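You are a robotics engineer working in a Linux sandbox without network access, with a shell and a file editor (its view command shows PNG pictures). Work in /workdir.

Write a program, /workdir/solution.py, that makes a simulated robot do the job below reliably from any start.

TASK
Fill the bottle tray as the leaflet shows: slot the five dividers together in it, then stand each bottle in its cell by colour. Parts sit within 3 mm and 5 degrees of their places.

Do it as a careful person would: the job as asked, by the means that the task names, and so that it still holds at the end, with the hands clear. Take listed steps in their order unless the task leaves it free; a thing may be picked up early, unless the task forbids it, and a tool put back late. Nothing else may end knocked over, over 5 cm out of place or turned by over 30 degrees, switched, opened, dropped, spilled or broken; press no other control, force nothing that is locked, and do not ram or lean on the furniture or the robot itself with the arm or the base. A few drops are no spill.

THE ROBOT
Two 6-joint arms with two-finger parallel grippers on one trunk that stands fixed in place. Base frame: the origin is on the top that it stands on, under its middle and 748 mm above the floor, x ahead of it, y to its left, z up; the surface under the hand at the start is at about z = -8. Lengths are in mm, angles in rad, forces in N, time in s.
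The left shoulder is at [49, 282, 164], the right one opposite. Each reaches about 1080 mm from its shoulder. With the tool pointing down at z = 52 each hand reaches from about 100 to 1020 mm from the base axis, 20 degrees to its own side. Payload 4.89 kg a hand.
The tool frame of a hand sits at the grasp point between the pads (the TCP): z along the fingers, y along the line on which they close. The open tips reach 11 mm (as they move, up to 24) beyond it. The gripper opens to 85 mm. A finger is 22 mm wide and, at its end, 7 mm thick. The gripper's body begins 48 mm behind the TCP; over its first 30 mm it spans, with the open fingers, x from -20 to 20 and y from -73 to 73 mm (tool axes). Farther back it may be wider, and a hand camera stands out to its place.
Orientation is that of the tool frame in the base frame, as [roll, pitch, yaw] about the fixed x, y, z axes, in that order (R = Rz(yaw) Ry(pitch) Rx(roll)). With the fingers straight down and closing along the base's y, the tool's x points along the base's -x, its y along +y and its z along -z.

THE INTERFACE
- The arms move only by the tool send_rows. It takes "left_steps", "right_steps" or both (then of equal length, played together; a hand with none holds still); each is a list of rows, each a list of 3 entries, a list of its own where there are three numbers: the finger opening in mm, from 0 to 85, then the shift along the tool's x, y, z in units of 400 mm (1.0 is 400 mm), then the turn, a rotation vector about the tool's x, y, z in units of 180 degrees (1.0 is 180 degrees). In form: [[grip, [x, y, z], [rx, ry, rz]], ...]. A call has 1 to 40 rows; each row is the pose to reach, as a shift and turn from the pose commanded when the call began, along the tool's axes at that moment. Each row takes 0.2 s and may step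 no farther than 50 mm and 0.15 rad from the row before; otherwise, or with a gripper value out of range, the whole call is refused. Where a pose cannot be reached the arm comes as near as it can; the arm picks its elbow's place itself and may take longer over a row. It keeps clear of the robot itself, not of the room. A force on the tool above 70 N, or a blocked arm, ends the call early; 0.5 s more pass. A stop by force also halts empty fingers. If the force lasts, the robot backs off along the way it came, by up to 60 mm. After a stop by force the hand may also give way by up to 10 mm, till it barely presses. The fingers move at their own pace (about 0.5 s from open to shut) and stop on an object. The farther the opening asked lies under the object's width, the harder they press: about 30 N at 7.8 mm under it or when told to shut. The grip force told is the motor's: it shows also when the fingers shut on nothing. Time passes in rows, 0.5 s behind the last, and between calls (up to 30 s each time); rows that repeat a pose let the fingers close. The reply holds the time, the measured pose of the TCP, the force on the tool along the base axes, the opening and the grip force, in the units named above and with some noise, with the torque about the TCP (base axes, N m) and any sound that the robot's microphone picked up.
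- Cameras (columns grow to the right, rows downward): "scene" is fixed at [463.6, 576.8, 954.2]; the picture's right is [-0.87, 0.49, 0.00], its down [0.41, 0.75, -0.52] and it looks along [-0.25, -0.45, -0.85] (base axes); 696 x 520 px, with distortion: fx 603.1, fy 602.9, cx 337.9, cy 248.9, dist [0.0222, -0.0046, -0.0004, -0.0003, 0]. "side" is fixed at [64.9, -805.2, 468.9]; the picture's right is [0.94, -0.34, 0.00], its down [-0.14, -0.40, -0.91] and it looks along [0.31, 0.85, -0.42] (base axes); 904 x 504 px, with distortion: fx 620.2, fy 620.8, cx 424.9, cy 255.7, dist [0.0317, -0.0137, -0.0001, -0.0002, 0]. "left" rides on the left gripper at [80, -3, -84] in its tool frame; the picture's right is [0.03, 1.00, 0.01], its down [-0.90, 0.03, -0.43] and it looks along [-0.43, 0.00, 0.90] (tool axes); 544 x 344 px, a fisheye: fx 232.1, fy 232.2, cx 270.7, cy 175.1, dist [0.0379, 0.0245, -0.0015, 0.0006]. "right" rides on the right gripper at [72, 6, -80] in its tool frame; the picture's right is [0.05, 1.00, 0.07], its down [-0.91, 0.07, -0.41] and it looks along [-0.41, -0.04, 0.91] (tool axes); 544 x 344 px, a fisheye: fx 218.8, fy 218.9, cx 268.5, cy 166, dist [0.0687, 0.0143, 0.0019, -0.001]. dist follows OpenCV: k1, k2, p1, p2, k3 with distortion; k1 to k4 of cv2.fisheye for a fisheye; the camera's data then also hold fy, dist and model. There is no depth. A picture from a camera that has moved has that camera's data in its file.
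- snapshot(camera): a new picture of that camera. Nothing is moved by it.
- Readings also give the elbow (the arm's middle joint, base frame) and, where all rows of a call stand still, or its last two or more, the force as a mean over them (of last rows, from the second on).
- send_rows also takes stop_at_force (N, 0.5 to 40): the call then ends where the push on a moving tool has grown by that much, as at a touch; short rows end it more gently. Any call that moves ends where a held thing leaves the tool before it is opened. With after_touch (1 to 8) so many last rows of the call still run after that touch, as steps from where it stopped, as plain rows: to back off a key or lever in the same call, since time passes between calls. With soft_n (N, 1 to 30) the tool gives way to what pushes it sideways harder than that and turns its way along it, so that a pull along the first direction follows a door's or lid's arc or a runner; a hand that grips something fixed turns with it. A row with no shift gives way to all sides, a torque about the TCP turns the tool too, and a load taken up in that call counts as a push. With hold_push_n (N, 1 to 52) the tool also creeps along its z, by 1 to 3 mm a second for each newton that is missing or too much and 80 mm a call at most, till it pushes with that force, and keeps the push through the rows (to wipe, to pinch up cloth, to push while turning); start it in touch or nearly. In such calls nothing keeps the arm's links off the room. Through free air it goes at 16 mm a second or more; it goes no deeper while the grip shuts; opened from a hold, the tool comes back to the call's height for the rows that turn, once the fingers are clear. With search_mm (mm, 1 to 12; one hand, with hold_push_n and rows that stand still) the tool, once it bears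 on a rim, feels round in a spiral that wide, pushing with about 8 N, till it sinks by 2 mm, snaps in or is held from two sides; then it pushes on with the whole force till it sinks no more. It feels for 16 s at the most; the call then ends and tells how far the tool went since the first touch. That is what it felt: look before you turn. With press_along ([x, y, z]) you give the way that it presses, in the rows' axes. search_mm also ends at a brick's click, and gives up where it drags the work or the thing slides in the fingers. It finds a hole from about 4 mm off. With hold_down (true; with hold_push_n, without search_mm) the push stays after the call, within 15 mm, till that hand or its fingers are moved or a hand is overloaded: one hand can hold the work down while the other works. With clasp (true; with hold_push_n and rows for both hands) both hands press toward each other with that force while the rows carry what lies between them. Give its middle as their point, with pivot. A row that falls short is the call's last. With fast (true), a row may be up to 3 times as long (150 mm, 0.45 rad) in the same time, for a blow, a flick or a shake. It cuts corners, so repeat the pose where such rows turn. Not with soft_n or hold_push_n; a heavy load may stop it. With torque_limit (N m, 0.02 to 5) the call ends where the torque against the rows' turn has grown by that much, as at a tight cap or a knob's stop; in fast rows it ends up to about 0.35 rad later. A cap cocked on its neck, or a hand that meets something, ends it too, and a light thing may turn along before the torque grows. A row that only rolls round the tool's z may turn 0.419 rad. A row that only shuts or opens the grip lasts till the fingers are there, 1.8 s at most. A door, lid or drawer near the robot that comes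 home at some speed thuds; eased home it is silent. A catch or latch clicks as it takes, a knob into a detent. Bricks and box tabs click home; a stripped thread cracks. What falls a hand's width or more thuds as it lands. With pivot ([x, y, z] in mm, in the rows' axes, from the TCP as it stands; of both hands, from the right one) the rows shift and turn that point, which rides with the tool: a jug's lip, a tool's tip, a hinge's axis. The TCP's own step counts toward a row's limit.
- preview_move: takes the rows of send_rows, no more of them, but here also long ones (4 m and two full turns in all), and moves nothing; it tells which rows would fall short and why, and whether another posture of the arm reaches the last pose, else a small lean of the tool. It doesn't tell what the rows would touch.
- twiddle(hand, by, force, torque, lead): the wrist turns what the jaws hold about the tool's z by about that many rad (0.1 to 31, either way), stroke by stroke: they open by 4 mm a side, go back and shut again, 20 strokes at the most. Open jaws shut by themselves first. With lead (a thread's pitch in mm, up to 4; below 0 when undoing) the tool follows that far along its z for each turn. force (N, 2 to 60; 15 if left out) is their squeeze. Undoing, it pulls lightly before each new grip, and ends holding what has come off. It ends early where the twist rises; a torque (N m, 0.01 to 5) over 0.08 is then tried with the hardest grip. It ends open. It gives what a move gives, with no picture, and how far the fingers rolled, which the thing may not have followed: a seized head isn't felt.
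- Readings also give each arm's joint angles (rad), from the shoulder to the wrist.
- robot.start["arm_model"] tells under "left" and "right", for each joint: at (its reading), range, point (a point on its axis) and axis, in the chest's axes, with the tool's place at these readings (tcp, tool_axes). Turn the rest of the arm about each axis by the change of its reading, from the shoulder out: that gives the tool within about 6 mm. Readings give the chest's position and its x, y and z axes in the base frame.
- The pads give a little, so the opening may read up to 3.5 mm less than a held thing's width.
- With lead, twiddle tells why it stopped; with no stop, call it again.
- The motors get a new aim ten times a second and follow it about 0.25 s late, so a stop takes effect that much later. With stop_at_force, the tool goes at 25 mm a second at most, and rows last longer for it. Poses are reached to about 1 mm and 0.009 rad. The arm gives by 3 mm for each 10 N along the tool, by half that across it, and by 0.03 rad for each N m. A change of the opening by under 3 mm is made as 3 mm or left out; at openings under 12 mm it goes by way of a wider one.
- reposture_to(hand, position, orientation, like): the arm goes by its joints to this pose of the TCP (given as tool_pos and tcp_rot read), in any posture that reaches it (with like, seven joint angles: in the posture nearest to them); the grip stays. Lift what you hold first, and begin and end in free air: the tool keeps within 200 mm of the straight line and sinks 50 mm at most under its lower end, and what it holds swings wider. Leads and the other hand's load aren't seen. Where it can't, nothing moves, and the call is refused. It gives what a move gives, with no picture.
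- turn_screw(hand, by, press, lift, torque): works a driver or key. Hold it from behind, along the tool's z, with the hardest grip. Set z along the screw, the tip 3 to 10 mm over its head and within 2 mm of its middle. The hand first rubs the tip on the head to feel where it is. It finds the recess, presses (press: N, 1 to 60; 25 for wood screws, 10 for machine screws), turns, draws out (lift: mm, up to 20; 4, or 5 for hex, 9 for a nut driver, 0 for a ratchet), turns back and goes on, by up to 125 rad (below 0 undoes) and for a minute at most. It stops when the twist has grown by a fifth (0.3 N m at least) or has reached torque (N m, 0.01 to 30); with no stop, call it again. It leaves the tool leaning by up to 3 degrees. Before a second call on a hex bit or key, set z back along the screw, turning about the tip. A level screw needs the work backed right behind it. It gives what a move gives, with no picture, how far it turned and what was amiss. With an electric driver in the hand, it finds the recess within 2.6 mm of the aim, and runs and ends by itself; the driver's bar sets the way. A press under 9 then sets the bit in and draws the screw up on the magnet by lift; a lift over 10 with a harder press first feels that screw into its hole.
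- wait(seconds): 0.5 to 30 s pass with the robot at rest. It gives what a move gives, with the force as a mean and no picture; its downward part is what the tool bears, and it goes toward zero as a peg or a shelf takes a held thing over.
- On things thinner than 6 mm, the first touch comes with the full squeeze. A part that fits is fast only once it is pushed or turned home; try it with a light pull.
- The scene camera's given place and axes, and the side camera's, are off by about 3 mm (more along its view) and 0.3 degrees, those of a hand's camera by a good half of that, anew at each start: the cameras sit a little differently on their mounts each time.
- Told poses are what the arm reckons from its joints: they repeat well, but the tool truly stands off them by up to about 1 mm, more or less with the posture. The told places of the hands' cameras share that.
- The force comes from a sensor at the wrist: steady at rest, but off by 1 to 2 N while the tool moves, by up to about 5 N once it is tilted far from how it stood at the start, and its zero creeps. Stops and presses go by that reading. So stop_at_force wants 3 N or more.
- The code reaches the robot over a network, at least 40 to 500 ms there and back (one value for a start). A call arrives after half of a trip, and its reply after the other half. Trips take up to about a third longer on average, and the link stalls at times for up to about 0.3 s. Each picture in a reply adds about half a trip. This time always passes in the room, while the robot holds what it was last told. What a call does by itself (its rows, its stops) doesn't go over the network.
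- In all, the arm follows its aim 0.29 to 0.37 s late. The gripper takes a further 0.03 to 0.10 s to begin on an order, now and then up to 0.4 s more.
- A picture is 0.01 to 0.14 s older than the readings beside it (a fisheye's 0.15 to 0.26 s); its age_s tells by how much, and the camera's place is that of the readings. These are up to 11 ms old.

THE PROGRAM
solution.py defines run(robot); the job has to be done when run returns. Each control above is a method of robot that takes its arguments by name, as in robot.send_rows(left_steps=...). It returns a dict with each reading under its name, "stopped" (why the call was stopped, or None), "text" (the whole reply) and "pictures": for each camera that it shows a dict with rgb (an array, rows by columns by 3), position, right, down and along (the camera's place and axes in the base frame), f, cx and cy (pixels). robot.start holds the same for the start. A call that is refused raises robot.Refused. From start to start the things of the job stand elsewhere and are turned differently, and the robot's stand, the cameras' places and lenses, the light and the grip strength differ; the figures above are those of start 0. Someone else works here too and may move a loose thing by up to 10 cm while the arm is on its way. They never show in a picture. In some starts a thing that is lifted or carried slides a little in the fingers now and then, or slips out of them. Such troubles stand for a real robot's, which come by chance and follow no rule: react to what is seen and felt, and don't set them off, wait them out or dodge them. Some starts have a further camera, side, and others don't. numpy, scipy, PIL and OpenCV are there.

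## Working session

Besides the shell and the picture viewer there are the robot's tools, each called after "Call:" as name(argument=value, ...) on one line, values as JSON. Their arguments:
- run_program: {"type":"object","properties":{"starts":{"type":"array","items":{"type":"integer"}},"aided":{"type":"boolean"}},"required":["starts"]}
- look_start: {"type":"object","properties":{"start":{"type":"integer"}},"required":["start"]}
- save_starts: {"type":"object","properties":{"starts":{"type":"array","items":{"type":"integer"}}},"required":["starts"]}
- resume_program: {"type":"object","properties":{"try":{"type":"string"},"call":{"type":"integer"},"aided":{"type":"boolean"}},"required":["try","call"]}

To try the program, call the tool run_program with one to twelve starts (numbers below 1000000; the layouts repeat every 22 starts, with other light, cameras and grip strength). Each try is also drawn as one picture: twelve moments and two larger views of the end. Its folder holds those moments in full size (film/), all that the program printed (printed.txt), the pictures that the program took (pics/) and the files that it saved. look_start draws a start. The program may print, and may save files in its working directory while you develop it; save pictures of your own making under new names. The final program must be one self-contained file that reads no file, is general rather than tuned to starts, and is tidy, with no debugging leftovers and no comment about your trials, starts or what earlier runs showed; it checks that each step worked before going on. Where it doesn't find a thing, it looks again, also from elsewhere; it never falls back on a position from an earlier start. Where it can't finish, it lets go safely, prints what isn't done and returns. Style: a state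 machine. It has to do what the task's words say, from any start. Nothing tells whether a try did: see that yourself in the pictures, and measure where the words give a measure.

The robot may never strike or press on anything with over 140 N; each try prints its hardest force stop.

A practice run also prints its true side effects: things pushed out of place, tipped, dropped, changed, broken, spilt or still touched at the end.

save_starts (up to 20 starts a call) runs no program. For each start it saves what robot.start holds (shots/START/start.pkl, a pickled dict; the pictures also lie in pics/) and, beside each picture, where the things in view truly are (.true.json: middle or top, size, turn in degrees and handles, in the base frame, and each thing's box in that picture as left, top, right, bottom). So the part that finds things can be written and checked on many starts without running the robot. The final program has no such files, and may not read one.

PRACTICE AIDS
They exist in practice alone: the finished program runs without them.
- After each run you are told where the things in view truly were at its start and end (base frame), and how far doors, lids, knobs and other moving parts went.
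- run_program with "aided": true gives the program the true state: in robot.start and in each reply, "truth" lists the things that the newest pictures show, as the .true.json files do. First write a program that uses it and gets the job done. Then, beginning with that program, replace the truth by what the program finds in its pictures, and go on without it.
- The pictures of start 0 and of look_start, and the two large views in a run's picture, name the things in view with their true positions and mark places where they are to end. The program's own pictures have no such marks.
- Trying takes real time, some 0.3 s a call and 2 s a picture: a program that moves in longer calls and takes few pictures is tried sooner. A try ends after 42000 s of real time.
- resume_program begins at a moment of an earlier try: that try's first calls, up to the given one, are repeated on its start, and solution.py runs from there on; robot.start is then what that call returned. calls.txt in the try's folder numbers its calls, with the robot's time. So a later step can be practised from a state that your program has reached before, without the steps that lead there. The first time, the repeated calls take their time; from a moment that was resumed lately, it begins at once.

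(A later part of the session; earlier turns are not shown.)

```bash
cd /workdir/dev; cat parts/30_view.py parts/40_fit.py
```

```text
# ---------------------------------------------------------------------------- pictures

HUES = {"red": 1, "yellow": 45, "green": 129, "blue": 216, "card": 30}


def hsv_of(rgb):
    hsv = cv2.cvtColor(np.ascontiguousarray(rgb, np.float32).reshape(1, -1, 3), cv2.COLOR_RGB2HSV)
    return np.moveaxis(hsv.reshape(rgb.shape), -1, 0)


def likeness(rgb, colour):
    """How far, from 0 to 1, balanced pixels look like a bottle's colour or like card."""
    hue, saturation, value = hsv_of(rgb)
    if colour == "white":
        return np.clip((0.25 - saturation) / 0.08, 0, 1) * np.clip((value - 0.25) / 0.15, 0, 1)
    off = np.abs((hue - HUES[colour] + 180) % 360 - 180)
    return np.clip((22 - off) / 6, 0, 1) * np.clip((saturation - 0.19) / 0.1, 0, 1) * np.clip(value / 0.06 - 1, 0, 1)


def colour_of(rgb):
    """The bottle colour that is nearest to one balanced pixel."""
    hue, saturation, _ = hsv_of(rgb)
    return "white" if saturation < 0.17 else min(COLOURS[:-1], key=lambda name: abs((hue - HUES[name] + 180) % 360 - 180))


def gripper_outline(opening):
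    """Convex pieces that cover the gripper, as clouds of points in the tool frame."""
    tip, pad = tip_reach(opening), opening / 2
    sections = [(11.5, [(pad, tip), (pad + 14, tip - 3), (pad + 14, tip - 40), (pad, tip - 40)]),
                (20, [(pad, tip - 38), (pad + 14, tip - 38), (22, -90), (5, -90)]),
                (15, [(pad + 5, tip - 36), (pad + 29, tip - 42), (72, -75), (20, -90)]),
                (20, [(0, -46), (30, -46), (45, -90), (0, -90)])]
    pieces = []
    for side, (half, corners) in itertools.product((-1, 1), sections):
        points = np.array([(x, side * y, z) for x in (-half, half) for y, z in corners])
        pieces.append(((points[:, None] + points[None]) / 2).reshape(-1, 3))
    return pieces


class View:
    """A picture with its camera, balanced so that the table reads about 1 in every channel."""

    def __init__(self, camera, picture, mount, table, arm_balls, tool=None, opening=None):
        self.camera, self.lens, self.mount, self.tool = camera, picture, mount, tool
        self.hand = camera in HANDS
        self.told = pose(picture["position"])
        axes = np.array([picture["right"], picture["down"], picture["along"]]).T
        self.told[:3, :3] = Rotation.from_matrix(axes).as_matrix()
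        self.rgb = picture["rgb"].astype(np.float32)
        height, width = self.rgb.shape[:2]
        self.usable = np.zeros((height, width), bool)
        self.usable[3:-3, 3:-3] = True
        self.gripper = np.zeros((height, width), np.uint8)
        if self.hand:
            rows, columns = np.indices((height, width))
            self.usable &= np.hypot(columns - picture["cx"], rows - picture["cy"]) < 0.475 * width
            for piece in gripper_outline(opening):
                hull = cv2.convexHull(self.project(apply(tool, piece)).round().astype(np.int32))
                cv2.fillConvexPoly(self.gripper, hull, 1)
            self.gripper = cv2.erode(cv2.dilate(self.gripper, np.ones((13, 13), np.uint8)), np.ones((9, 9), np.uint8))
        self.usable &= self.covered_by(arm_balls) == 0
        self.rgb /= self.table_colour(table)

    @property
    def frame(self):
        """The camera's pose: the told one, put right by what is known of its mount's error."""
        return self.told @ pose(self.mount[:3], self.mount[3:])

    def detach(self):
        """Gives this view a mount error of its own, to be fitted without changing the camera's."""
        self.told, self.mount = self.frame, np.zeros(6)
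        return self.mount

    def project(self, points):
        frame, lens = self.frame, self.lens
        x, y, z = np.moveaxis((points - frame[:3, 3]) @ frame[:3, :3], -1, 0)
        k = np.append(lens.get("dist", []), np.zeros(5))
        if lens.get("model") == "fisheye":
            radius = np.hypot(x, y) + 1e-9
            angle = np.minimum(np.arctan2(radius, z), 1.7)
            scale = angle * np.polyval([k[3], k[2], k[1], k[0], 1], angle ** 2) / radius
            u, v = x * scale, y * scale
        else:
            depth = np.maximum(z, 0.7 * np.hypot(x, y) + 1e-6)
            x, y = x / depth, y / depth
            square = x * x + y * y
            scale = np.polyval([k[4], k[1], k[0], 1], square)
            u = x * scale + 2 * k[2] * x * y + k[3] * (square + 2 * x * x)
            v = y * scale + 2 * k[3] * x * y + k[2] * (square + 2 * y * y)
        return np.stack([lens["f"] * u + lens["cx"], lens.get("fy", lens["f"]) * v + lens["cy"]], -1) - 0.5

    @staticmethod
    def sample(image, pixels):
        """An image's values at a two-dimensional array of pixel positions."""
        pixels = pixels.astype(np.float32)
        return cv2.remap(image, pixels[..., 0], pixels[..., 1], cv2.INTER_LINEAR, borderMode=cv2.BORDER_REPLICATE)

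    def covered_by(self, balls):
        mask = np.zeros(self.usable.shape, np.uint8)
        angles = np.linspace(0, 2 * np.pi, 17)[:, None]
        for *centre, radius in balls:
            ray = unit(centre - self.told[:3, 3])
            if ray @ self.told[:3, 2] > (0.0 if self.hand else 0.5):
                across = unit(np.cross(ray, self.told[:3, 0]))
                rim = centre + radius * (np.cos(angles) * across + np.sin(angles) * np.cross(ray, across))
                cv2.fillPoly(mask, [self.project(rim).round().astype(np.int32)], 1)
        return mask

    def shows(self, points, pixels=None):
        """Which points lie in the picture and behind neither an arm nor the camera's own gripper."""
        pixels = (self.project(points) if pixels is None else pixels).round().astype(int)
        columns = np.clip(pixels[..., 0], 0, self.usable.shape[1] - 1)
        rows = np.clip(pixels[..., 1], 0, self.usable.shape[0] - 1)
        shown = self.usable[rows, columns]
        if self.hand:
            shown &= (self.gripper[rows, columns] == 0) | ((points - self.tool[:3, 3]) @ self.tool[:3, 0] > 11)
        return shown

    def sees(self, points, boxes=(), balls=()):
        """Which points the picture shows with no arm, box or ball in front of them."""
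        eye = self.frame[:3, 3]
        seen = self.shows(points)
        lengths = np.linalg.norm(points - eye, axis=1)
        every = np.vstack([np.zeros((0, 4)), *balls])
        along = unit(points - eye) @ (every[:, :3] - eye).T
        aside = dot(every[:, :3] - eye, every[:, :3] - eye) - along ** 2
        seen &= ~((aside < every[:, 3] ** 2) & (along > 0) & (along < lengths[:, None])).any(1)
        for frame, half in boxes:
            origin = (eye - frame[:3, 3]) @ frame[:3, :3]
            rays = (points - eye) @ frame[:3, :3] + 1e-9
            ends = np.stack([(-half - origin) / rays, (half - origin) / rays])
            enter, leave = ends.min(0).max(1), np.minimum(ends.max(0).min(1), 1)
            seen &= (leave - np.maximum(enter, 0)) * lengths < 0.3
        return seen

    def table_colour(self, table):
        eye, along = self.told[:3, 3], self.told[:3, 2]
        centre = eye if self.hand else eye + along * (table - eye[2]) / min(along[2], -0.2)
        xs, ys = np.meshgrid(np.arange(80, 520, 20), centre[1] + np.arange(-260, 261, 20))
        points = np.stack([xs.ravel(), ys.ravel(), np.full(xs.size, table)], -1)
        points = points[self.sees(points)]
        smooth = cv2.blur(self.rgb, (5, 5))
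        colours = self.sample(smooth, self.project(points)[None])[0] if len(points) > 30 else smooth[self.usable][::50]
        colours = colours[colours.sum(1) >= 0.6 * np.median(colours.sum(1))] + 1
        tints = np.log(colours[:, ::2] / colours[:, 1:2])
        alike = np.linalg.norm(tints[:, None] - tints[None], axis=-1) < 0.05
        votes = alike.sum(1) / (1 + (np.linalg.norm(tints, axis=1) / 0.25) ** 4)
        return np.median(colours[alike[np.argmax(votes)]], axis=0)


# ---------------------------------------------------------------------------- fitting shapes to edges

OUTLINE, LIT = 0.0, 1.0
MOUNT_DOUBT = np.array([1.5, 1.5, 2.0, 0.003, 0.003, 0.003])
PROFILE_STEP = 0.5


def edge(a, b, outward, sort=OUTLINE, step=4.0):
    """Samples along a straight edge: point, direction, the way out of its face, and its sort."""
    a, b = np.array(a, float), np.array(b, float)
    count = max(1, round(np.linalg.norm(b - a) / step))
    points = a + (np.arange(count)[:, None] + 0.5) / count * (b - a)
    return np.hstack([points, np.tile([*unit(b - a), *outward, sort], (count, 1))])


def box_outline(size, eye, step=4.0):
    """The edges at which a box stands out from what is behind it, as seen from the eye."""
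    half, centre = size / 2, Z * size[2] / 2
    facing = lambda axis, side: side * (eye - centre)[axis] > half[axis]
    rows = []
    for (a, b, c), side_a, side_b in itertools.product(((0, 1, 2), (1, 2, 0), (2, 0, 1)), (-1, 1), (-1, 1)):
        if facing(a, side_a) != facing(b, side_b):
            out = side_a * np.eye(3)[a] + side_b * np.eye(3)[b]
            reach = np.eye(3)[c] * max(half[c] - 3, 0.5)
            middle = centre + out * half
            rows.append(edge(middle - reach, middle + reach, out, OUTLINE, step if half[c] > 3 else 0.3))
    return np.vstack(rows)


def tray_edges(eye):
    rows = [box_outline(np.array(SIZES["tray"]), eye, 8.0)]
    rows[0] = rows[0][(rows[0][:, 2] > 1) & (rows[0][:, 2] < TRAY_HEIGHT - 1)]
    for (along, out, grooves), side in itertools.product(((X, Y, GROOVES), (Y, X, (0.0,))), (-1, 1)):
        outer = Z * TRAY_HEIGHT + side * out * (TRAY_HALF @ out[:2])
        inner = Z * TRAY_HEIGHT + side * out * (TRAY_INNER @ out[:2])
        reach = along * (TRAY_HALF @ along[:2] - 2)
        rows.append(edge(outer - reach, outer + reach, side * out, LIT))
        end = TRAY_INNER @ along[:2]
        marks = [-end] + [g + s * GROOVE_MOUTH for g in grooves for s in (-1, 1)] + [end]
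        rows += [edge(inner + along * (a + 2), inner + along * (b - 2), -side * out, LIT)
                 for a, b in zip(marks[::2], marks[1::2])]
        for groove, way in itertools.product(grooves, (-1, 1)):
            lip = inner + along * (groove - way * GROOVE_MOUTH)
            if way * (lip - eye) @ along > 0.3 * (eye - lip)[2]:
                rows.append(edge(lip + side * out, lip + side * out * 4, way * along, LIT, 0.75))
    return np.vstack(rows)


def divider_edges(thing, eye):
    """A divider's outline and slots; upright, also the lit strip of its top edge."""
    half, thick, height = thing.size[0] / 2, thing.size[1] / 2, thing.size[2]
    outline = box_outline(thing.size, eye)
    slots = GROOVES if thing.kind == "long" else (0.0,)
    mouth = height if thing.kind == "long" else 0.0
    at_slot = (np.abs(outline[:, :1] - slots).min(1) < 6) & (np.abs(outline[:, 2] - mouth) < 1)
    chamfer = (np.abs(outline[:, 0]) > half - 1) * np.clip(1 - outline[:, 2] / 7, 0, 1)
    outline[:, 0] -= np.sign(outline[:, 0]) * 2.5 * chamfer
    rows = [outline[~at_slot]]
    if abs(unit(eye - Z * height / 2)[1]) > 0.6:
        low, high = sorted((abs(mouth - 7), abs(mouth - SLOT_DEPTH + 2)))
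        for slot, side in itertools.product(slots, (-1, 1)):
            x = slot + 3 * side
            y = thick * np.sign(eye[1]) * np.sign(side * (eye[0] - x))
            if abs(eye[0] - x) < 0.7 * abs(eye[1]):
                rows.append(edge((x, y, low), (x, y, high), -side * X))
    if eye[2] > height and thing.tilt < 0.7:
        rows[0] = rows[0][rows[0][:, 2] < height - 1]
        marks = [-half] + [g + s * GROOVE_MOUTH for g in slots for s in (-1, 1) if mouth] + [half]
        for a, b in zip(marks[::2], marks[1::2]):
            rows += [edge((a + 2, s * thick, height), (b - 2, s * thick, height), s * Y, LIT) for s in (-1, 1)]
            rows += [edge((x, -0.5, height), (x, 0.5, height), s * X, LIT, 0.3) for x, s in ((a, -1), (b, 1))]
    return np.vstack(rows)


def bottle_edges(eye, colour):
    """The rim of the cap, the flanks of cap and body, and the near arcs of label and foot."""
    bearing, distance = np.arctan2(eye[1], eye[0]), np.hypot(eye[0], eye[1]) + 1e-6
    rows = []
    arcs = [(CAP_RADIUS, BOTTLE_HEIGHT, np.pi, 28), (BOTTLE_RADIUS, 1.0, 1.1, 8)]
    if colour != "white":
        arcs.append((BOTTLE_RADIUS, 47.0, 1.1, 10))
    for radius, z, span, count in arcs:
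        angles = bearing + span * (2 * (np.arange(count) + 0.5) / count - 1)
        out = np.stack([np.cos(angles), np.sin(angles), 0 * angles], -1)
        flank_seen, from_above = out @ eye > radius + 0.1 * abs(eye[2] - z), eye[2] > z
        if z == BOTTLE_HEIGHT:
            keep, way_out = flank_seen | from_above, out if from_above else Z + 0 * out
        else:
            keep, way_out = flank_seen, 0 * out - Z
        rows.append(np.hstack([radius * out + Z * z, np.cross(Z, out), way_out, 0 * out[:, :1]])[keep])
    flanks = [(CAP_RADIUS, z, 0.0) for z in (87, 91, 95, 99)]
    flanks += [(BOTTLE_RADIUS, z, 0.0) for z in (range(5, 62, 6) if colour == "white" else (5, 10, 15, 51, 56, 61))]
    flanks += [(BOTTLE_RADIUS * np.cos(a), 62 + 19 * np.sin(a), a) for a in np.arange(0.1, 1.0, 0.08)]
    for (radius, z, slope), side in itertools.product(flanks, (-1, 1)):
        graze = (radius - (eye[2] - z) * np.tan(slope)) / distance
        if abs(graze) < 0.75:
            angle = bearing + side * np.arccos(graze)
            out = np.array([np.cos(angle), np.sin(angle), 0])
            point, normal = radius * out + Z * z, out * np.cos(slope) + Z * np.sin(slope)
            rows.append([[*point, *unit(np.cross(normal, eye - point)), *normal, OUTLINE]])
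    return np.vstack(rows)


def edges_of(thing, eye):
    """A thing's edge samples in its own frame, for an eye given in the base frame."""
    eye = apply(inverse(thing.at), eye)
    if thing.kind == "tray":
        return tray_edges(eye)
    if thing.kind == "bottle":
        return bottle_edges(eye, thing.colour)
    if thing.kind == "leaflet":
        return box_outline(thing.size, eye, 12.0)
    return divider_edges(thing, eye)


def screens(thing, others):
    """The boxes and balls that may hide a thing's edges, the tray's own walls among them."""
    boxes, balls = thing.boxes() if thing.kind == "tray" else [], []
    for other in others:
        if other is thing:
            continue
        if other.kind == "bottle":
            balls.append(other.balls() + [0, 0, 0, 2])
        else:
            boxes += [(frame, half + (other.kind != "tray") * np.array([1, 1.5, 0])) for frame, half in other.boxes()]
    return boxes, balls


def skew_rows(points, gradients):
    """How far points move along their gradients for a small shift and turn of their frame."""
    return np.hstack([gradients, np.cross(points, gradients)])


class Profiles:
    """How strong an edge each of a thing's visible edge samples finds at each offset across it."""

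    def __init__(self, thing, view, others, reach):
        frame = view.frame
        rows = edges_of(thing, frame[:3, 3])
        rows = rows[view.sees(apply(thing.at, rows[:, :3]), *screens(thing, others))]
        points = apply(thing.at, rows[:, :3])
        pixels = view.project(points)
        slopes = np.stack([view.project(points + axis) - pixels for axis in np.eye(3)], -1)
        along, outward = (np.einsum("nij,nj->ni", slopes, rows[:, k:k + 3] @ thing.at[:3, :3].T) for k in (3, 6))
        across = unit(along)[:, ::-1] * [1, -1]
        across *= np.where(dot(across, outward) < 0, -1, 1)[:, None]
        gradients = np.einsum("nij,ni->nj", slopes, across)
        self.view, self.count = view, len(rows)
        self.pixels, self.across = pixels, across
        self.by_thing = skew_rows(rows[:, :3], gradients @ thing.at[:3, :3])
        self.by_mount = -skew_rows(apply(inverse(frame), points), gradients @ frame[:3, :3])
        self.strength = np.zeros((0, int(2 * reach / PROFILE_STEP) + 1))
        if not self.count:
            return
        offsets = np.arange(-reach - 2, reach + 2.1, PROFILE_STEP)
        grid = pixels[:, None] + offsets[:, None] * across[:, None]
        colours = np.mean([view.sample(view.rgb, grid + by * unit(along)[:, None]) for by in (-1.2, 0, 1.2)], 0)
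        colours = ndimage.gaussian_filter1d(colours, 1.2, axis=1)
        change = np.linalg.norm(colours[:, 5:-3] - colours[:, 3:-5], axis=-1)
        inside, outside = colours[:, 1:-7], colours[:, 7:-1]
        self.strength = change / (np.maximum(inside, outside).max(-1) + 0.3) * self.fitting(thing, rows, inside, outside)

    @staticmethod
    def fitting(thing, rows, inside, outside):
        """How well the colours on the two sides suit an edge of this thing, from 0 to 1."""
        if thing.kind == "leaflet":
            return likeness(inside, "white") * (inside.sum(-1) > 2)
        if thing.colour == "white":
            return likeness(inside, "white")
        hue = np.radians(HUES[thing.colour or "card"])
        tint = np.cos(hue - np.radians([0, 120, 240]))
        depth_in, depth_out = (side @ tint / (side.max(-1) + 0.1) for side in (inside, outside))
        suits = np.clip(depth_in / (0.3 if thing.colour else 0.12) - 0.4, 0, 1)
        lit = (inside - outside) @ [1, 0, -0.7] > 0
        return suits * np.where(rows[:, 9:] == LIT, lit, depth_in > depth_out - (0.2 if thing.colour else 0.1))


class Fit:
    """Moves a thing's pose onto the edges in the views.

    doubt is how far off the pose may be: shifts along and turns about the thing's own axes,
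    about the point pivot. With mounts, the cameras' mount errors are fitted as well.
    support is the share of the visible edge samples that then lie on an edge, count their number.
    """

    def __init__(self, thing, views, others, doubt, pivot=(0, 0, 0), reach=8.0, mounts=None):
        self.thing, self.views, self.others, self.mounts = thing, views, others, mounts or {}
        self.start, self.pivot = thing.at, pose(pivot)
        self.doubt = np.concatenate([np.array(doubt) + 1e-7] + [MOUNT_DOUBT * (1 if camera in HANDS else 2) for camera in self.mounts])
        self.state = np.concatenate([np.zeros(6)] + list(self.mounts.values()))
        self.support, self.count, self.spread = 0.0, 0, self.doubt[:6]
        for span in (reach, 4.0, 3.0):
            if not self.improve(span, search=span == reach):
                break

    def holds(self, support=0.55, count=25):
        return self.support >= support and self.count >= count

    def linearise(self, reach):
        """The samples' edge strengths, how the samples move with the state, and their weights."""
        self.profiles = [Profiles(self.thing, view, self.others, reach) for view in self.views]
        slopes = []
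        for p in self.profiles:
            own = p.by_thing.copy()
            own[:, 3:] -= np.cross(self.pivot[:3, 3], own[:, :3])
            slopes.append(np.hstack([own] + [p.by_mount * (p.view.camera == camera) for camera in self.mounts]))
        trust = [np.full(p.count, 1.0 if p.view.hand else 0.2) for p in self.profiles]
        return np.vstack([p.strength for p in self.profiles]), np.vstack(slopes), np.concatenate(trust)

    def best_guess(self, strength, slopes, trust, reach):
        """The step, out of many within the doubt, that puts most samples near edges."""
        near = ndimage.gaussian_filter1d(np.tanh(strength / 0.12), 1.0, axis=1)
        chance = np.random.default_rng(0)
        step = np.zeros(len(self.state))
        for scale in (1.0, 0.4, 0.15):
            guesses = np.tile(step, (250, 1))
            guesses[1:, :6] += scale * self.doubt[:6] * chance.normal(size=(249, 6))
            columns = np.round((guesses @ slopes.T + reach) / PROFILE_STEP).astype(int)
            within = (columns >= 0) & (columns < near.shape[1])
            scores = (near[np.arange(len(near)), columns * within] * within) @ trust
            step = guesses[np.argmax(scores - 0.3 * ((guesses / self.doubt) ** 2).sum(1))]
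        return step

    def improve(self, reach, search):
        strength, slopes, trust = self.linearise(reach)
        self.count = len(strength)
        if self.count < 6:
            self.support = 0.0
            return False
        left, middle, right = strength[:, :-2], strength[:, 1:-1], strength[:, 2:]
        peaks = np.where((middle >= left) & (middle > right), middle, 0)
        places = (np.arange(1, middle.shape[1] + 1) * PROFILE_STEP - reach
                  + PROFILE_STEP * np.clip((right - left) / (2 * np.abs(2 * middle - left - right) + 1e-9), -0.5, 0.5))
        step = self.best_guess(strength, slopes, trust, reach) if search else np.zeros(len(self.state))
        samples = np.arange(self.count)
        for width in (2.0, 1.5, 1.2, 1.0, 0.8, 0.8):
            off = places - (slopes @ step)[:, None]
            chosen = np.argmax(peaks * np.exp(-0.5 * (off / (width + 0.5)) ** 2), axis=1)
            found, off = peaks[samples, chosen], off[samples, chosen]
            weights = 4 * trust * np.tanh(found / 0.08) ** 2 / (1 + (off / width) ** 2) ** 2
            normal = slopes.T @ (weights[:, None] * slopes) + np.diag(self.doubt ** -2.0)
            step = np.linalg.solve(normal, slopes.T @ (weights * places[samples, chosen]) - self.state / self.doubt ** 2)
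        self.state = self.state + step
        self.spread = np.sqrt(np.diag(np.linalg.inv(normal)))[:6]
        self.hits = (found > 0.035) & (np.abs(off) < 1.3)
        self.support = np.average(self.hits, weights=trust)
        self.thing.at = self.start @ self.pivot @ pose(self.state[:3], self.state[3:6]) @ inverse(self.pivot)
        for k, mount in enumerate(self.mounts.values()):
            mount[:] = self.state[6 + 6 * k:12 + 6 * k]
        return True
```

```bash
cd /workdir/dev; cat parts/50_find.py parts/60_bench.py common.py ed.py build.sh show.py
```

```text
# ---------------------------------------------------------------------------- finding things

class Level:
    """What the views agree on in a level plane: which way edges run, and the colours there."""

    STEP = 2.0

    def __init__(self, views, area, height):
        (x0, y0), (x1, y1) = area
        xs, ys = np.meshgrid(np.arange(x0, x1, self.STEP), np.arange(y0, y1, self.STEP))
        self.points = np.stack([xs, ys, np.full(xs.shape, height)], -1)
        edges, rgb, card, total = 0, 0, 0, 0.05
        for view in views:
            pixels = view.project(self.points)
            rays = self.points - view.frame[:3, 3]
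            distance = np.linalg.norm(rays, axis=-1)
            shown = cv2.erode(view.shows(self.points, pixels).astype(np.uint8), np.ones((3, 3), np.uint8))
            detail = np.minimum(self.STEP * view.lens["f"] / distance, 1.5) * np.maximum(-rays[..., 2] / distance, 0)
            weight = (shown * detail).astype(np.float32)
            image = cv2.GaussianBlur(view.sample(view.rgb, pixels), (0, 0), 0.6)
            slope = (cv2.Scharr(image, -1, 1, 0) + 1j * cv2.Scharr(image, -1, 0, 1)) / 32
            doubled = (slope ** 2).sum(-1) / (image.max(-1) + 0.3) ** 2
            edges = edges + weight * doubled / (np.abs(doubled) + 0.03 ** 2)
            rgb = rgb + weight[..., None] * image
            card = card + weight * likeness(image, "card")
            total = total + weight
        self.edges, self.rgb, self.card = edges / total, rgb / total[..., None], card / total

    def offsets(self, reach):
        """A template's offsets from its middle, as complex numbers."""
        steps = np.arange(-int(reach / self.STEP) - 1, int(reach / self.STEP) + 2) * self.STEP
        return steps + 1j * steps[:, None]

    @staticmethod
    def match(image, kernel):
        return cv2.filter2D(np.ascontiguousarray(image), -1, kernel, borderType=cv2.BORDER_CONSTANT)

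    def edge_match(self, weights, normals):
        """How well edges with these normals show under the template, at every spot."""
        kernel = weights * normals ** 2 / np.maximum(weights, 0).sum()
        return self.match(self.edges.real, kernel.real) + self.match(self.edges.imag, kernel.imag)

    def caps(self):
        at = self.offsets(CAP_RADIUS + 4)
        return self.edge_match(np.exp(-0.5 * ((np.abs(at) - CAP_RADIUS) / 1.2) ** 2), at / (np.abs(at) + 1e-9))

    def tray_rims(self, yaw):
        heading = np.exp(1j * yaw)
        at = self.offsets(np.hypot(*TRAY_HALF) + 4) / heading
        beyond = np.stack([np.abs(at.real), np.abs(at.imag)], -1) - (TRAY_HALF + TRAY_INNER) / 2
        off, ends = np.abs(beyond.max(-1)), beyond[..., 0] > beyond[..., 1]
        rim = self.edge_match(np.exp(-0.5 * ((off - 4.5) / 1.5) ** 2) * (1 + ends), heading * np.where(ends, 1, 1j))
        return rim * self.match(self.card, (off < 3) / (off < 3).sum())

    def lines(self, yaw, length, of_card=True):
        """Straight edges that are this long and no longer."""
        heading = np.exp(1j * yaw)
        at = self.offsets(length / 2 + 22) / heading
        strip = np.exp(-0.5 * (at.imag / 2.0) ** 2)
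        within, past = strip * (np.abs(at.real) < length / 2), strip * (np.abs(np.abs(at.real) - length / 2 - 12) < 9)
        score = self.edge_match(within - past, heading * 1j)
        return score * self.match(self.card, within / within.sum()) if of_card else score

    def peaks(self, score_at, yaws, least, apart, most):
        """The best spots over all these yaws, best first: each one's pose and colour."""
        best, turns = np.zeros((2,) + self.card.shape, np.float32)
        for yaw in yaws:
            score = score_at(yaw)
            turns[score > best] = yaw
            best = np.maximum(best, score)
        spots = np.argwhere((best == ndimage.maximum_filter(best, int(apart / self.STEP) | 1)) & (best > least))
        spots = sorted(map(tuple, spots), key=lambda spot: -best[spot])[:most]
        rgb = cv2.blur(self.rgb, (5, 5))
        return [(pose(self.points[spot], Z * turns[spot]), colour_of(rgb[spot])) for spot in spots]


HALF_TURN = np.radians(np.arange(0, 180, 3))


def find_tray(views, area, table, contents):
    """The tray's pose, or None; contents(pose) gives the things that may then hide its edges."""
    level = Level(views, area, table + TRAY_HEIGHT)
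    for at, _ in level.peaks(level.tray_rims, HALF_TURN, 0.05, 30, 6):
        tray = Thing("tray", raised(at, -TRAY_HEIGHT))
        if Fit(tray, views, contents(tray.at), (2, 2, 3, 0, 0, 0.02), reach=6).holds(0.6, 60):
            return tray.at
    return None


def find_standing(kind, views, area, table):
    """Likely upright bottles on the table or dividers in their rack, the likeliest first."""
    size = SIZES[kind]
    level = Level(views, area, table + size[2] + (0 if kind == "bottle" else RACK_FLOOR))
    if kind == "bottle":
        spots = level.peaks(lambda _: level.caps(), [0], 0.3, 40, 18)
    else:
        spots = level.peaks(lambda yaw: level.lines(yaw, size[0]), HALF_TURN, 0.2, 30, 14)
    return [Thing(kind, raised(at, -size[2]), colour if kind == "bottle" else None) for at, colour in spots]


def find_leaflet(views, area, table, others):
    level = Level(views, area, table + LEAFLET_FOOT)
    yaws = np.radians(np.arange(-120, -59, 2))
    for at, _ in level.peaks(lambda yaw: level.lines(yaw, SIZES["leaflet"][0], False), yaws, 0.1, 40, 14):
        leaflet = Thing("leaflet", at @ pose(turn=-X * LEAFLET_LEAN))
        if Fit(leaflet, views, others, (12, 2, 2, 0.01, 0, 0.015), reach=14).holds(0.7, 60):
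            return leaflet
    return None


def read_leaflet(leaflet, views, others):
    """The cells' colours in the leaflet's view from above, back row first; None unless all are clear."""
    dots = apply(leaflet.at, LEAFLET_DOTS)
    votes = np.zeros((len(dots), len(COLOURS)))
    for view in views:
        rays = view.frame[:3, 3] - dots
        clearness = view.sees(dots, *screens(leaflet, others)) * np.maximum(-rays @ leaflet.at[:3, 1], 0) / dot(rays, rays)
        for k, rgb in enumerate(view.sample(cv2.blur(view.rgb, (3, 3)), view.project(dots)[None])[0]):
            votes[k, COLOURS.index(colour_of(rgb))] += clearness[k] ** 2
    colours = [COLOURS[k] for k in votes.argmax(1)]
    return colours if votes.max(1).all() and sorted(colours) == sorted(2 * COLOURS) else None


# ---------------------------------------------------------------------------- what is where

STOCK = {("short", None): len(GROOVES), ("long", None): 1, **{("bottle", colour): len(CELL_ROWS) for colour in COLOURS}}
RESTING_DOUBT = {"bottle": (2, 2, 0, 0, 0, 0), "short": (3, 1.5, 0, 0, 0, 0.02), "long": (4, 1.5, 0, 0, 0, 0.015)}


def area_round(point, reach):
    return point[:2] - reach, point[:2] + reach


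class Place:
    """Where a part belongs, in the tray's frame, and the part that has been put there."""

    def __init__(self, kind, at, colour=None):
        self.wants = Thing(kind, at, colour)
        self.part = None


class Bench:
    """What is known of the things: the tray with its places, the loose parts and the fixtures."""

    def __init__(self, cameras):
        self.mounts = {camera: np.zeros(6) for camera in cameras}
        self.table = -5.0
        self.tray = self.rack = self.leaflet = None
        self.loose = []
        self.places = [Place("long", pose(Z * TRAY_FLOOR))]
        self.places += [Place("short", pose((x, 0, TRAY_FLOOR), Z * np.pi / 2)) for x in GROOVES]

    def things(self):
        placed = [place.part for place in self.places]
        return [thing for thing in [self.tray, self.rack, self.leaflet] + placed + self.loose if thing]

    def goal(self, place):
        return self.tray.at @ place.wants.at

    def knows_cells(self):
        return any(place.wants.colour for place in self.places)

    def missing(self, kind, colour):
        return STOCK[kind, colour] - sum((thing.kind, thing.colour) == (kind, colour) for thing in self.things())

    def complete(self):
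        return bool(self.tray) and self.knows_cells() and not any(self.missing(*sort) for sort in STOCK)

    def fill(self, place, part):
        place.part, part.at = part, self.goal(place)

    def empty(self, place):
        self.loose.append(place.part)
        place.part = None

    def put_tray(self, at):
        """Takes the tray, which is alike from both sides, with its front as it was or toward the robot."""
        front = yaw_of(self.tray.at) if self.tray else -np.pi / 2
        self.tray = Thing("tray", at @ pose(turn=Z * np.pi * (abs(wrap(yaw_of(at) - front)) > np.pi / 2)))
        for place in self.places:
            if place.part:
                self.fill(place, place.part)

    def round_tray(self, at, extra=()):
        """The other things, were the tray at this pose."""
        inside = [Thing(p.wants.kind, at @ p.wants.at) for p in self.places if p.part]
        return inside + self.loose + list(extra)

    def track_tray(self, views, area, held=()):
        """Fits the tray where it was, or else looks for it in the area; tells whether it was seen."""
        at = self.tray and self.tray.at
        for _ in range(2):
            if at is not None:
                tray = Thing("tray", raised(at, self.table - at[2, 3]))
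                if Fit(tray, views, self.round_tray(tray.at, held), (2, 2, 0, 0, 0, 0.015), reach=6).holds(0.6, 30):
                    self.put_tray(tray.at)
                    return True
            at = find_tray(views, area, self.table, lambda guess: self.round_tray(guess, held))
            if at is None:
                break
            if not self.tray:
                self.table = at[2, 3]
        return False

    def match_views(self, views, held):
        """Makes the further views agree with the first on where the tray is."""
        tray = Thing("tray", self.tray.at)
        mounts = {view.camera: view.detach() for view in views[1:]}
        Fit(tray, views, self.round_tray(tray.at, held), (2, 2, 0, 0, 0, 0.01), reach=4.5, mounts=mounts)
        self.put_tray(tray.at)

    def calibrate(self, views):
        """Fits the cameras' mounts and the table's height along with the tray."""
        tray = Thing("tray", self.tray.at)
        before = {camera: mount.copy() for camera, mount in self.mounts.items()}
        if Fit(tray, views, self.round_tray(tray.at), (2, 2, 3, 0, 0, 0.01), mounts=self.mounts).holds(0.8, 200):
            self.table = tray.at[2, 3]
            self.put_tray(tray.at)
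            return True
        for camera, mount in before.items():
            self.mounts[camera][:] = mount
        return False

    def read_leaflet(self, views, area):
        self.leaflet = self.leaflet or find_leaflet(views, area, self.table, self.things())
        colours = self.leaflet and not self.knows_cells() and read_leaflet(self.leaflet, views, self.things())
        if colours:
            cells = itertools.product(CELL_ROWS, CELL_COLUMNS)
            self.places += [Place("bottle", pose((x, y, TRAY_FLOOR)), colour) for (y, x), colour in zip(cells, colours)]

    def refit(self, part, views):
        return Fit(part, views, self.things(), RESTING_DOUBT[part.kind], Z * part.size[2], reach=6)

    def is_free(self, part):
        """Whether a part that stands here would be clear of the tray and of the known parts."""
        if self.tray and self.tray.covers(part.middle, 5):
            return False
        return not any(other.covers(part.middle, 14) or part.covers(other.middle, 14) for other in self.loose)

    def update(self, views, area):
        """Refits the loose parts in the area, forgets those that have gone, and looks for missing ones."""
        for part in list(self.loose):
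            if (part.middle[:2] > area[0]).all() and (part.middle[:2] < area[1]).all():
                fit = self.refit(part, views)
                if not fit.holds(0.5):
                    part.at = fit.start
                    if fit.count >= 40:
                        self.loose.remove(part)
        for kind in RESTING_DOUBT:
            if any(self.missing(*sort) for sort in STOCK if sort[0] == kind):
                guesses = [part for part in find_standing(kind, views, area, self.table) if self.missing(kind, part.colour)]
                fits = [self.refit(part, views) for part in guesses if self.is_free(part)]
                for fit in sorted(fits, key=lambda fit: -fit.support):
                    part = fit.thing
                    if self.missing(kind, part.colour) and self.is_free(part) and self.refit(part, views).holds(0.55, 40):
                        self.loose.append(part)
        self.place_rack()

    def place_rack(self):
        shorts = [part for part in self.loose if part.kind == "short" and part.tilt < 0.2]
        if len(shorts) == len(GROOVES):
            middle = np.mean([part.middle for part in shorts], axis=0)
            self.rack = Thing("rack", pose((*middle[:2], self.table), Z * yaw_of(shorts[0].at)))
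import sys,glob,pickle,time
sys.path.insert(0,'/workdir/dev')
from mont import mont
exec(compile(''.join(open(f).read() for f in sorted(glob.glob('/workdir/dev/parts/*.py'))),'/workdir/dev/all.py','exec'))
open('/workdir/dev/all.py','w').write(''.join(open(f).read() for f in sorted(glob.glob('/workdir/dev/parts/*.py'))))
np.set_printoptions(precision=2,suppress=True,linewidth=200)
NAMES={'floor':'red','lemon':'yellow','pine':'green','rinse':'blue','silver':'white'}
def true_things(truth):
    out=[]
    for t in truth:
        kind={'bottle tray':'tray','long divider':'long','short divider':'short'}.get(t['name'],'bottle' if t['name'].endswith(' bottle') and t['name'].split()[0] in NAMES else None)
        if kind: out.append(Thing(kind,pose(t['centre'][:2]+[t['foot_top_z'][0]],Z*np.radians(t['yaw'])),NAMES.get(t['name'].split()[0])))
    return out
def load(s):
    D=pickle.load(open(glob.glob(f'/workdir/runs/00[67]_start{s}/shots.pkl')[0],'rb'))
    arms={h:Arm(h,D['start']) for h in HANDS}; mounts={h:np.zeros(6) for h in HANDS+('scene',)}; V=[]
    for x in D['shots']:
        h=x['cam'] if x['cam'] in HANDS else None
        balls=np.vstack([arms[a].balls(x['at'][a],x['width'][a]) if a!=h else arms[a].solve(x['at'][a][None])[2][0][0] for a in HANDS])
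        v=View(x['cam'],x['pic'],mounts[x['cam']],-4,balls,x['at'].get(h),x['width'].get(h)); v.tag=x['tag']; V.append(v)
    return V,true_things(D['truth']),mounts
def draw(view,things,others=(),scale=2,crop=None,gain=140):
    im=cv2.resize(np.clip(view.rgb[...,::-1]*gain,0,255).astype(np.uint8),None,fx=scale,fy=scale,interpolation=cv2.INTER_CUBIC)
    for c in cv2.findContours(cv2.resize(view.gripper|(~view.usable).astype(np.uint8),None,fx=scale,fy=scale),cv2.RETR_LIST,cv2.CHAIN_APPROX_NONE)[0]: cv2.drawContours(im,[c],-1,(120,60,0),1)
    P=[]
    for t in things:
        p=Profiles(t,view,others,3.0)
        for px,st in zip(p.pixels,p.strength):
            q=(px+0.5)*scale-0.5; P.append(q); cv2.circle(im,tuple((q*16).round().astype(int)),12,(0,255,0) if st[4:9].max()>0.035 and 3<st.argmax()<9 else (255,0,255),-1,cv2.LINE_AA,4)
    if crop and P:
        c=np.mean([np.min(P,0),np.max(P,0)],0).astype(int); x0=max(0,c[0]-crop[0]//2); y0=max(0,c[1]-crop[1]//2); im=im[y0:y0+crop[1],x0:x0+crop[0]]
    return im[::-1,::-1].copy() if view.hand else im
STARTS=[1,2,3,4,5,6,7,9,10,11,16,18,21,41]
class Rec:
    def __init__(s,name):
        s.D=pickle.load(open(glob.glob(f'/workdir/runs/{name}/shots.pkl')[0],'rb')); s.shots=s.D['shots']; s.arms={h:Arm(h,s.D['start']) for h in HANDS}
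    def view(s,k,mounts=None):
        x=s.shots[k]; h=x['cam'] if x['cam'] in HANDS else None; p=dict(x['pic']); p['rgb']=cv2.imdecode(p['rgb'],1)
        balls=np.vstack([s.arms[a].balls(x['at'][a],x['width'][a]) if a!=h else s.arms[a].solve(x['at'][a][None])[2][0][0] for a in HANDS])
        v=View(x['cam'],p,(mounts or x['mounts'])[x['cam']],x['table'],balls,x['at'].get(h),x['width'].get(h)); v.tag=x['tag']; return v
    def things(s,k):
        x=s.shots[k]; T=[Thing(*t) for t in x['things']]
        return T+[Thing(x['part'][0],x['at'][h]@l,x['part'][1]) for h,l in x['load'].items() if l is not None]
    def truth(s,k): return [(t['name'],t['centre'],t['yaw'],t.get('tilt')) for t in s.shots[k]['truth'] or []]
class Ed:
    def __init__(s,p): s.p='/workdir/dev/'+p; s.s=open(s.p).read()
    def r(s,a,b):
        assert s.s.count(a)==1,(s.p,s.s.count(a),a); s.s=s.s.replace(a,b); return s
    def cut(s,a,b,new):
        i=s.s.index(a); j=s.s.index(b,i+1) if b else len(s.s); s.s=s.s[:i]+new+s.s[j:]; return s
    def w(s): open(s.p,'w').write(s.s)
cd /workdir; if [ "$1" = final ]; then cat dev/parts/*.py > solution.py; else cat dev/parts/*.py dev/debug.py > solution.py; fi; python -c "import solution" && wc -l solution.py
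from common import *
R=Rec(sys.argv[1]); sc=float(sys.argv[2]); kinds=sys.argv[3].split(',')
ims=[]
for k in map(int,sys.argv[4:]):
    T=R.things(k); im=draw(R.view(k),[t for t in T if t.kind in kinds],T,sc); cv2.putText(im,'%d %s'%(k,R.shots[k]['tag']),(5,20),0,0.6,(255,255,255),1); ims.append(im)
mont(ims,max(1,int(1900/ims[0].shape[1])),1)
```

```bash
cd /workdir; ls runs | tail -8; ls runs/010_start5; cut -c1-220 runs/010_start5/log.txt
```

```text
008_start5
009_start1
010_start0
010_start1
010_start2
010_start3
010_start4
010_start5
calls.txt
film
film.png
log.txt
pics
printed.txt
shots.pkl
solution.py
   30   0 survey    54.4s table -4.3 tray err[ 0.1  0.6 -2.3] tilt 0.0/0 0.60/3032 0.60/3032 0.97/3038 missing [] leaflet True []
   80  10 calibrate 31.0s table -4.0 tray err[ 0.4  0.3 -2. ] tilt 0.0/0 0.97/4856 missing [] leaflet True []
   80  16 choose     0.0s long divider at [193.7 224.9  30.7] by left grip 0 cost 6.7 
   89  16 approach   7.1s err[-0.4  0.5 -2.3] tilt 0.0/0 0.90/174 d[-0.1 -0.5  0.   0.   0.   0.1]
  101  17 grasp      8.8s 
  106  17 carry      6.7s 
  109  17 align      5.7s err[-0.1  0.8 -0.2] tilt 1.5/1 0.76/280 d[ 0.7 -0.6  1.7  0.2 -1.1 -0.3] | tray err[ 0.8  0.3 -2. ]  0.96/830 0.99/830
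  114  20 align      6.7s err[ 0.3  0.5 -1.9] tilt 0.1/1 0.82/284 d[-0.   0.6 -1.1 -0.   0.4  0.2] | tray err[ 0.5 -0.3 -2. ]  0.98/815 0.99/812
      stop left [253.9 -37.4  54.8] F [0.4 0.5 1.6] w 4.0 stopped in row 23 (left hand): the force [] short 6.2
  119  23 insert     5.5s 
  125  23 release    3.1s 
  125  23 check      0.8s  | tray err[ 0.1 -0.5 -2. ]  1.00/278 off [0.2 0.2] 0.99/179 true err[ 0.1 -0.5 -2. ] tilt 0.0/0
  125  24 choose     0.1s short divider at [201.3 297.1  38.7] by right grip 0 cost 17.0 
  130  24 approach   2.7s 
  132  24 recover    1.4s 
  152  24 search    15.6s table -4.0 tray err[-0.5  0.4 -2. ] tilt 0.0/0 0.99/1617 missing [] leaflet True []
  152  30 choose     0.1s short divider at [201.3 297.1  38.7] by left grip 16 cost 23.7 
  158  30 approach   3.3s err[-1.7  1.1 -2.3] tilt 0.0/0 0.89/63 d[-2.  -0.   0.   0.   0.   0.2]
  170  31 grasp      7.7s 
  172  31 carry      2.9s 
  175  31 align      4.9s err[ 0.7  0.5 -2.4] tilt 0.7/0 0.85/184 d[-2.2 -0.4 -0.2  0.5  0.5  0.2] | tray err[-0.6 -0.7 -2. ]  0.98/724 0.97/724
  180  34 align      5.8s err[-1.1 -0.8 -0.9] tilt 1.0/1 0.94/184 d[2.1 0.1 0.8 0.8 0.5 0.3] | tray err[-1.  -1.1 -2. ]  0.96/656 0.94/656
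      stop left [229.   30.4  67.7] F [ 0.7  2.2 -3.4] w 4.0 stopped in row 24 (left hand): the force [] short 7.3
  185  37 insert     6.9s 
  190  37 release    4.0s 
  190  37 check      2.8s  | tray err[-1.  -0.2 -2. ]  1.00/163 off [-0.8 -0.7] 0.95/64 true err[-0.9  0.4 -2. ] tilt 0.0/1
  190  38 choose     0.1s short divider at [200.6 260.8  38.7] by left grip 11 cost 18.3 
  193  38 approach   2.8s err[ 8.6  0.2 -2.3] tilt 0.0/0 0.95/74 d[ 9.1  0.5  0.  -0.  -0.  -0.2]
  193  39 choose     0.1s short divider at [209.6 261.2  38.7] by left grip 11 cost 13.8 
  195  39 approach   2.1s err[16.5  0.1 -2.3] tilt 0.0/0 0.85/73 d[ 7.8  0.  -0.  -0.  -0.  -0.1]
  195  40 choose     0.1s short divider at [217.5 261.1  38.7] by left grip 11 cost 13.8 
  197  40 approach   2.4s err[17.4 -0.2 -2.3] tilt 0.0/0 0.78/81 d[ 1.  -0.2 -0.  -0.   0.   0.1]
  208  41 grasp      9.0s 
  211  41 carry      3.5s 
  213  41 align      5.3s err[20.6  4.3 -1.4] tilt 1.4/0 0.62/218 d[-2.7 -0.3  1.   1.   1.   0.2] | tray err[-0.9 -0.4 -2. ]  0.98/695 0.99/695
  218  44 align      7.6s err[20.8  4.  -1.5] tilt 0.6/1 0.60/217 d[-0.8 -0.2 -0.4  0.3 -0.2  0.1] | tray err[-0.8 -0.3 -2. ]  0.97/649 0.98/649
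      stop left [232.5 -18.2 110. ] F [ 0.8  1.5 -1.5] w 4.0 stopped in row 12 (left hand): the force [] short 47.7
  221  47 insert     3.9s 
  239  47 ease      26.2s 
      stop left [233.3 -18.1 108.8] F [1.8 2.1 1.5] w 4.0 stopped in row 3 (left hand): the force  [] short 49.8
  240  47 insert     1.9s 
  258  47 ease      25.1s 
      stop left [233.8 -17.3 105.9] F [ 1.   1.7 -1.4] w 4.0 stopped in row 4 (left hand): the force  [] short 49.4
  260  47 insert     2.4s 
  273  47 ease      22.1s 
      stop left [237.6 -16.2  98.9] F [1.8 2.3 0.5] w 4.0 stopped in row 3 (left hand): the force  [] short 46.8
  275  47 insert     2.4s 
  288  47 ease      28.5s 
      stop left [240.6 -16.2  89.9] F [1.6 2.6 1. ] w 4.0 stopped in row 3 (left hand): the force  [] short 37.0
  290  47 insert     2.5s 
  308  47 ease      29.6s 
      stop left [243.3 -15.6  84.4] F [-0.3  2.6  0.4] w 4.0 stopped in row 3 (left hand): the force  [] short 32.6
  309  47 insert     2.2s 
  327  47 ease      31.4s 
      stop left [246.  -15.4  83.5] F [-0.6  2.3  0.7] w 4.0 stopped in row 3 (left hand): the force  [] short 35.5
  328  47 insert     3.0s 
  346  47 ease      34.9s 
      stop left [250.  -14.9  80.4] F [-3.6 -0.8 17.2] w 4.0 stopped in row 3 (left hand): the force  [] short 35.9
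  348  47 insert     2.4s 
  366  47 ease      31.6s 
      stop left [251.4 -15.3  80.8] F [-0.5  2.2  0. ] w 4.0 stopped in row 2 (left hand): the force  [] short 41.5
  367  47 insert     1.8s 
      stop left [253.6 -15.8  80.4] F [-0.3  1.8  0. ] w 4.0 stopped in row 3 (left hand): the force  [] short 21.6
  383  47 ease      33.3s 
  383  47 recover    0.0s 
  385  47 carry      3.4s 
  388  47 align      6.2s err[ 23.3   3.8 -22. ] tilt 1.2/13 0.45/217 d[-2.2  0.9 -3.5  0.6  1.2  0.2] | tray err[-0.9 -0.6 -2. ]  0.85/676 0.85/686
  392  50 align      9.1s err[ 23.2   4.4 -21.6] tilt 1.3/13 0.50/217 d[-1.4  1.  -2.9  0.6  1.4  0.2] | tray err[-1.  -0.4 -2. ]  0.88/656 0.88/655
      stop left [232.7 -17.1 113.3] F [0.3 1.2 0.1] w 4.0 stopped in row 10 (left hand): the force [] short 50.9
  395  53 insert     4.5s 
  398  53 finish     4.8s 
```

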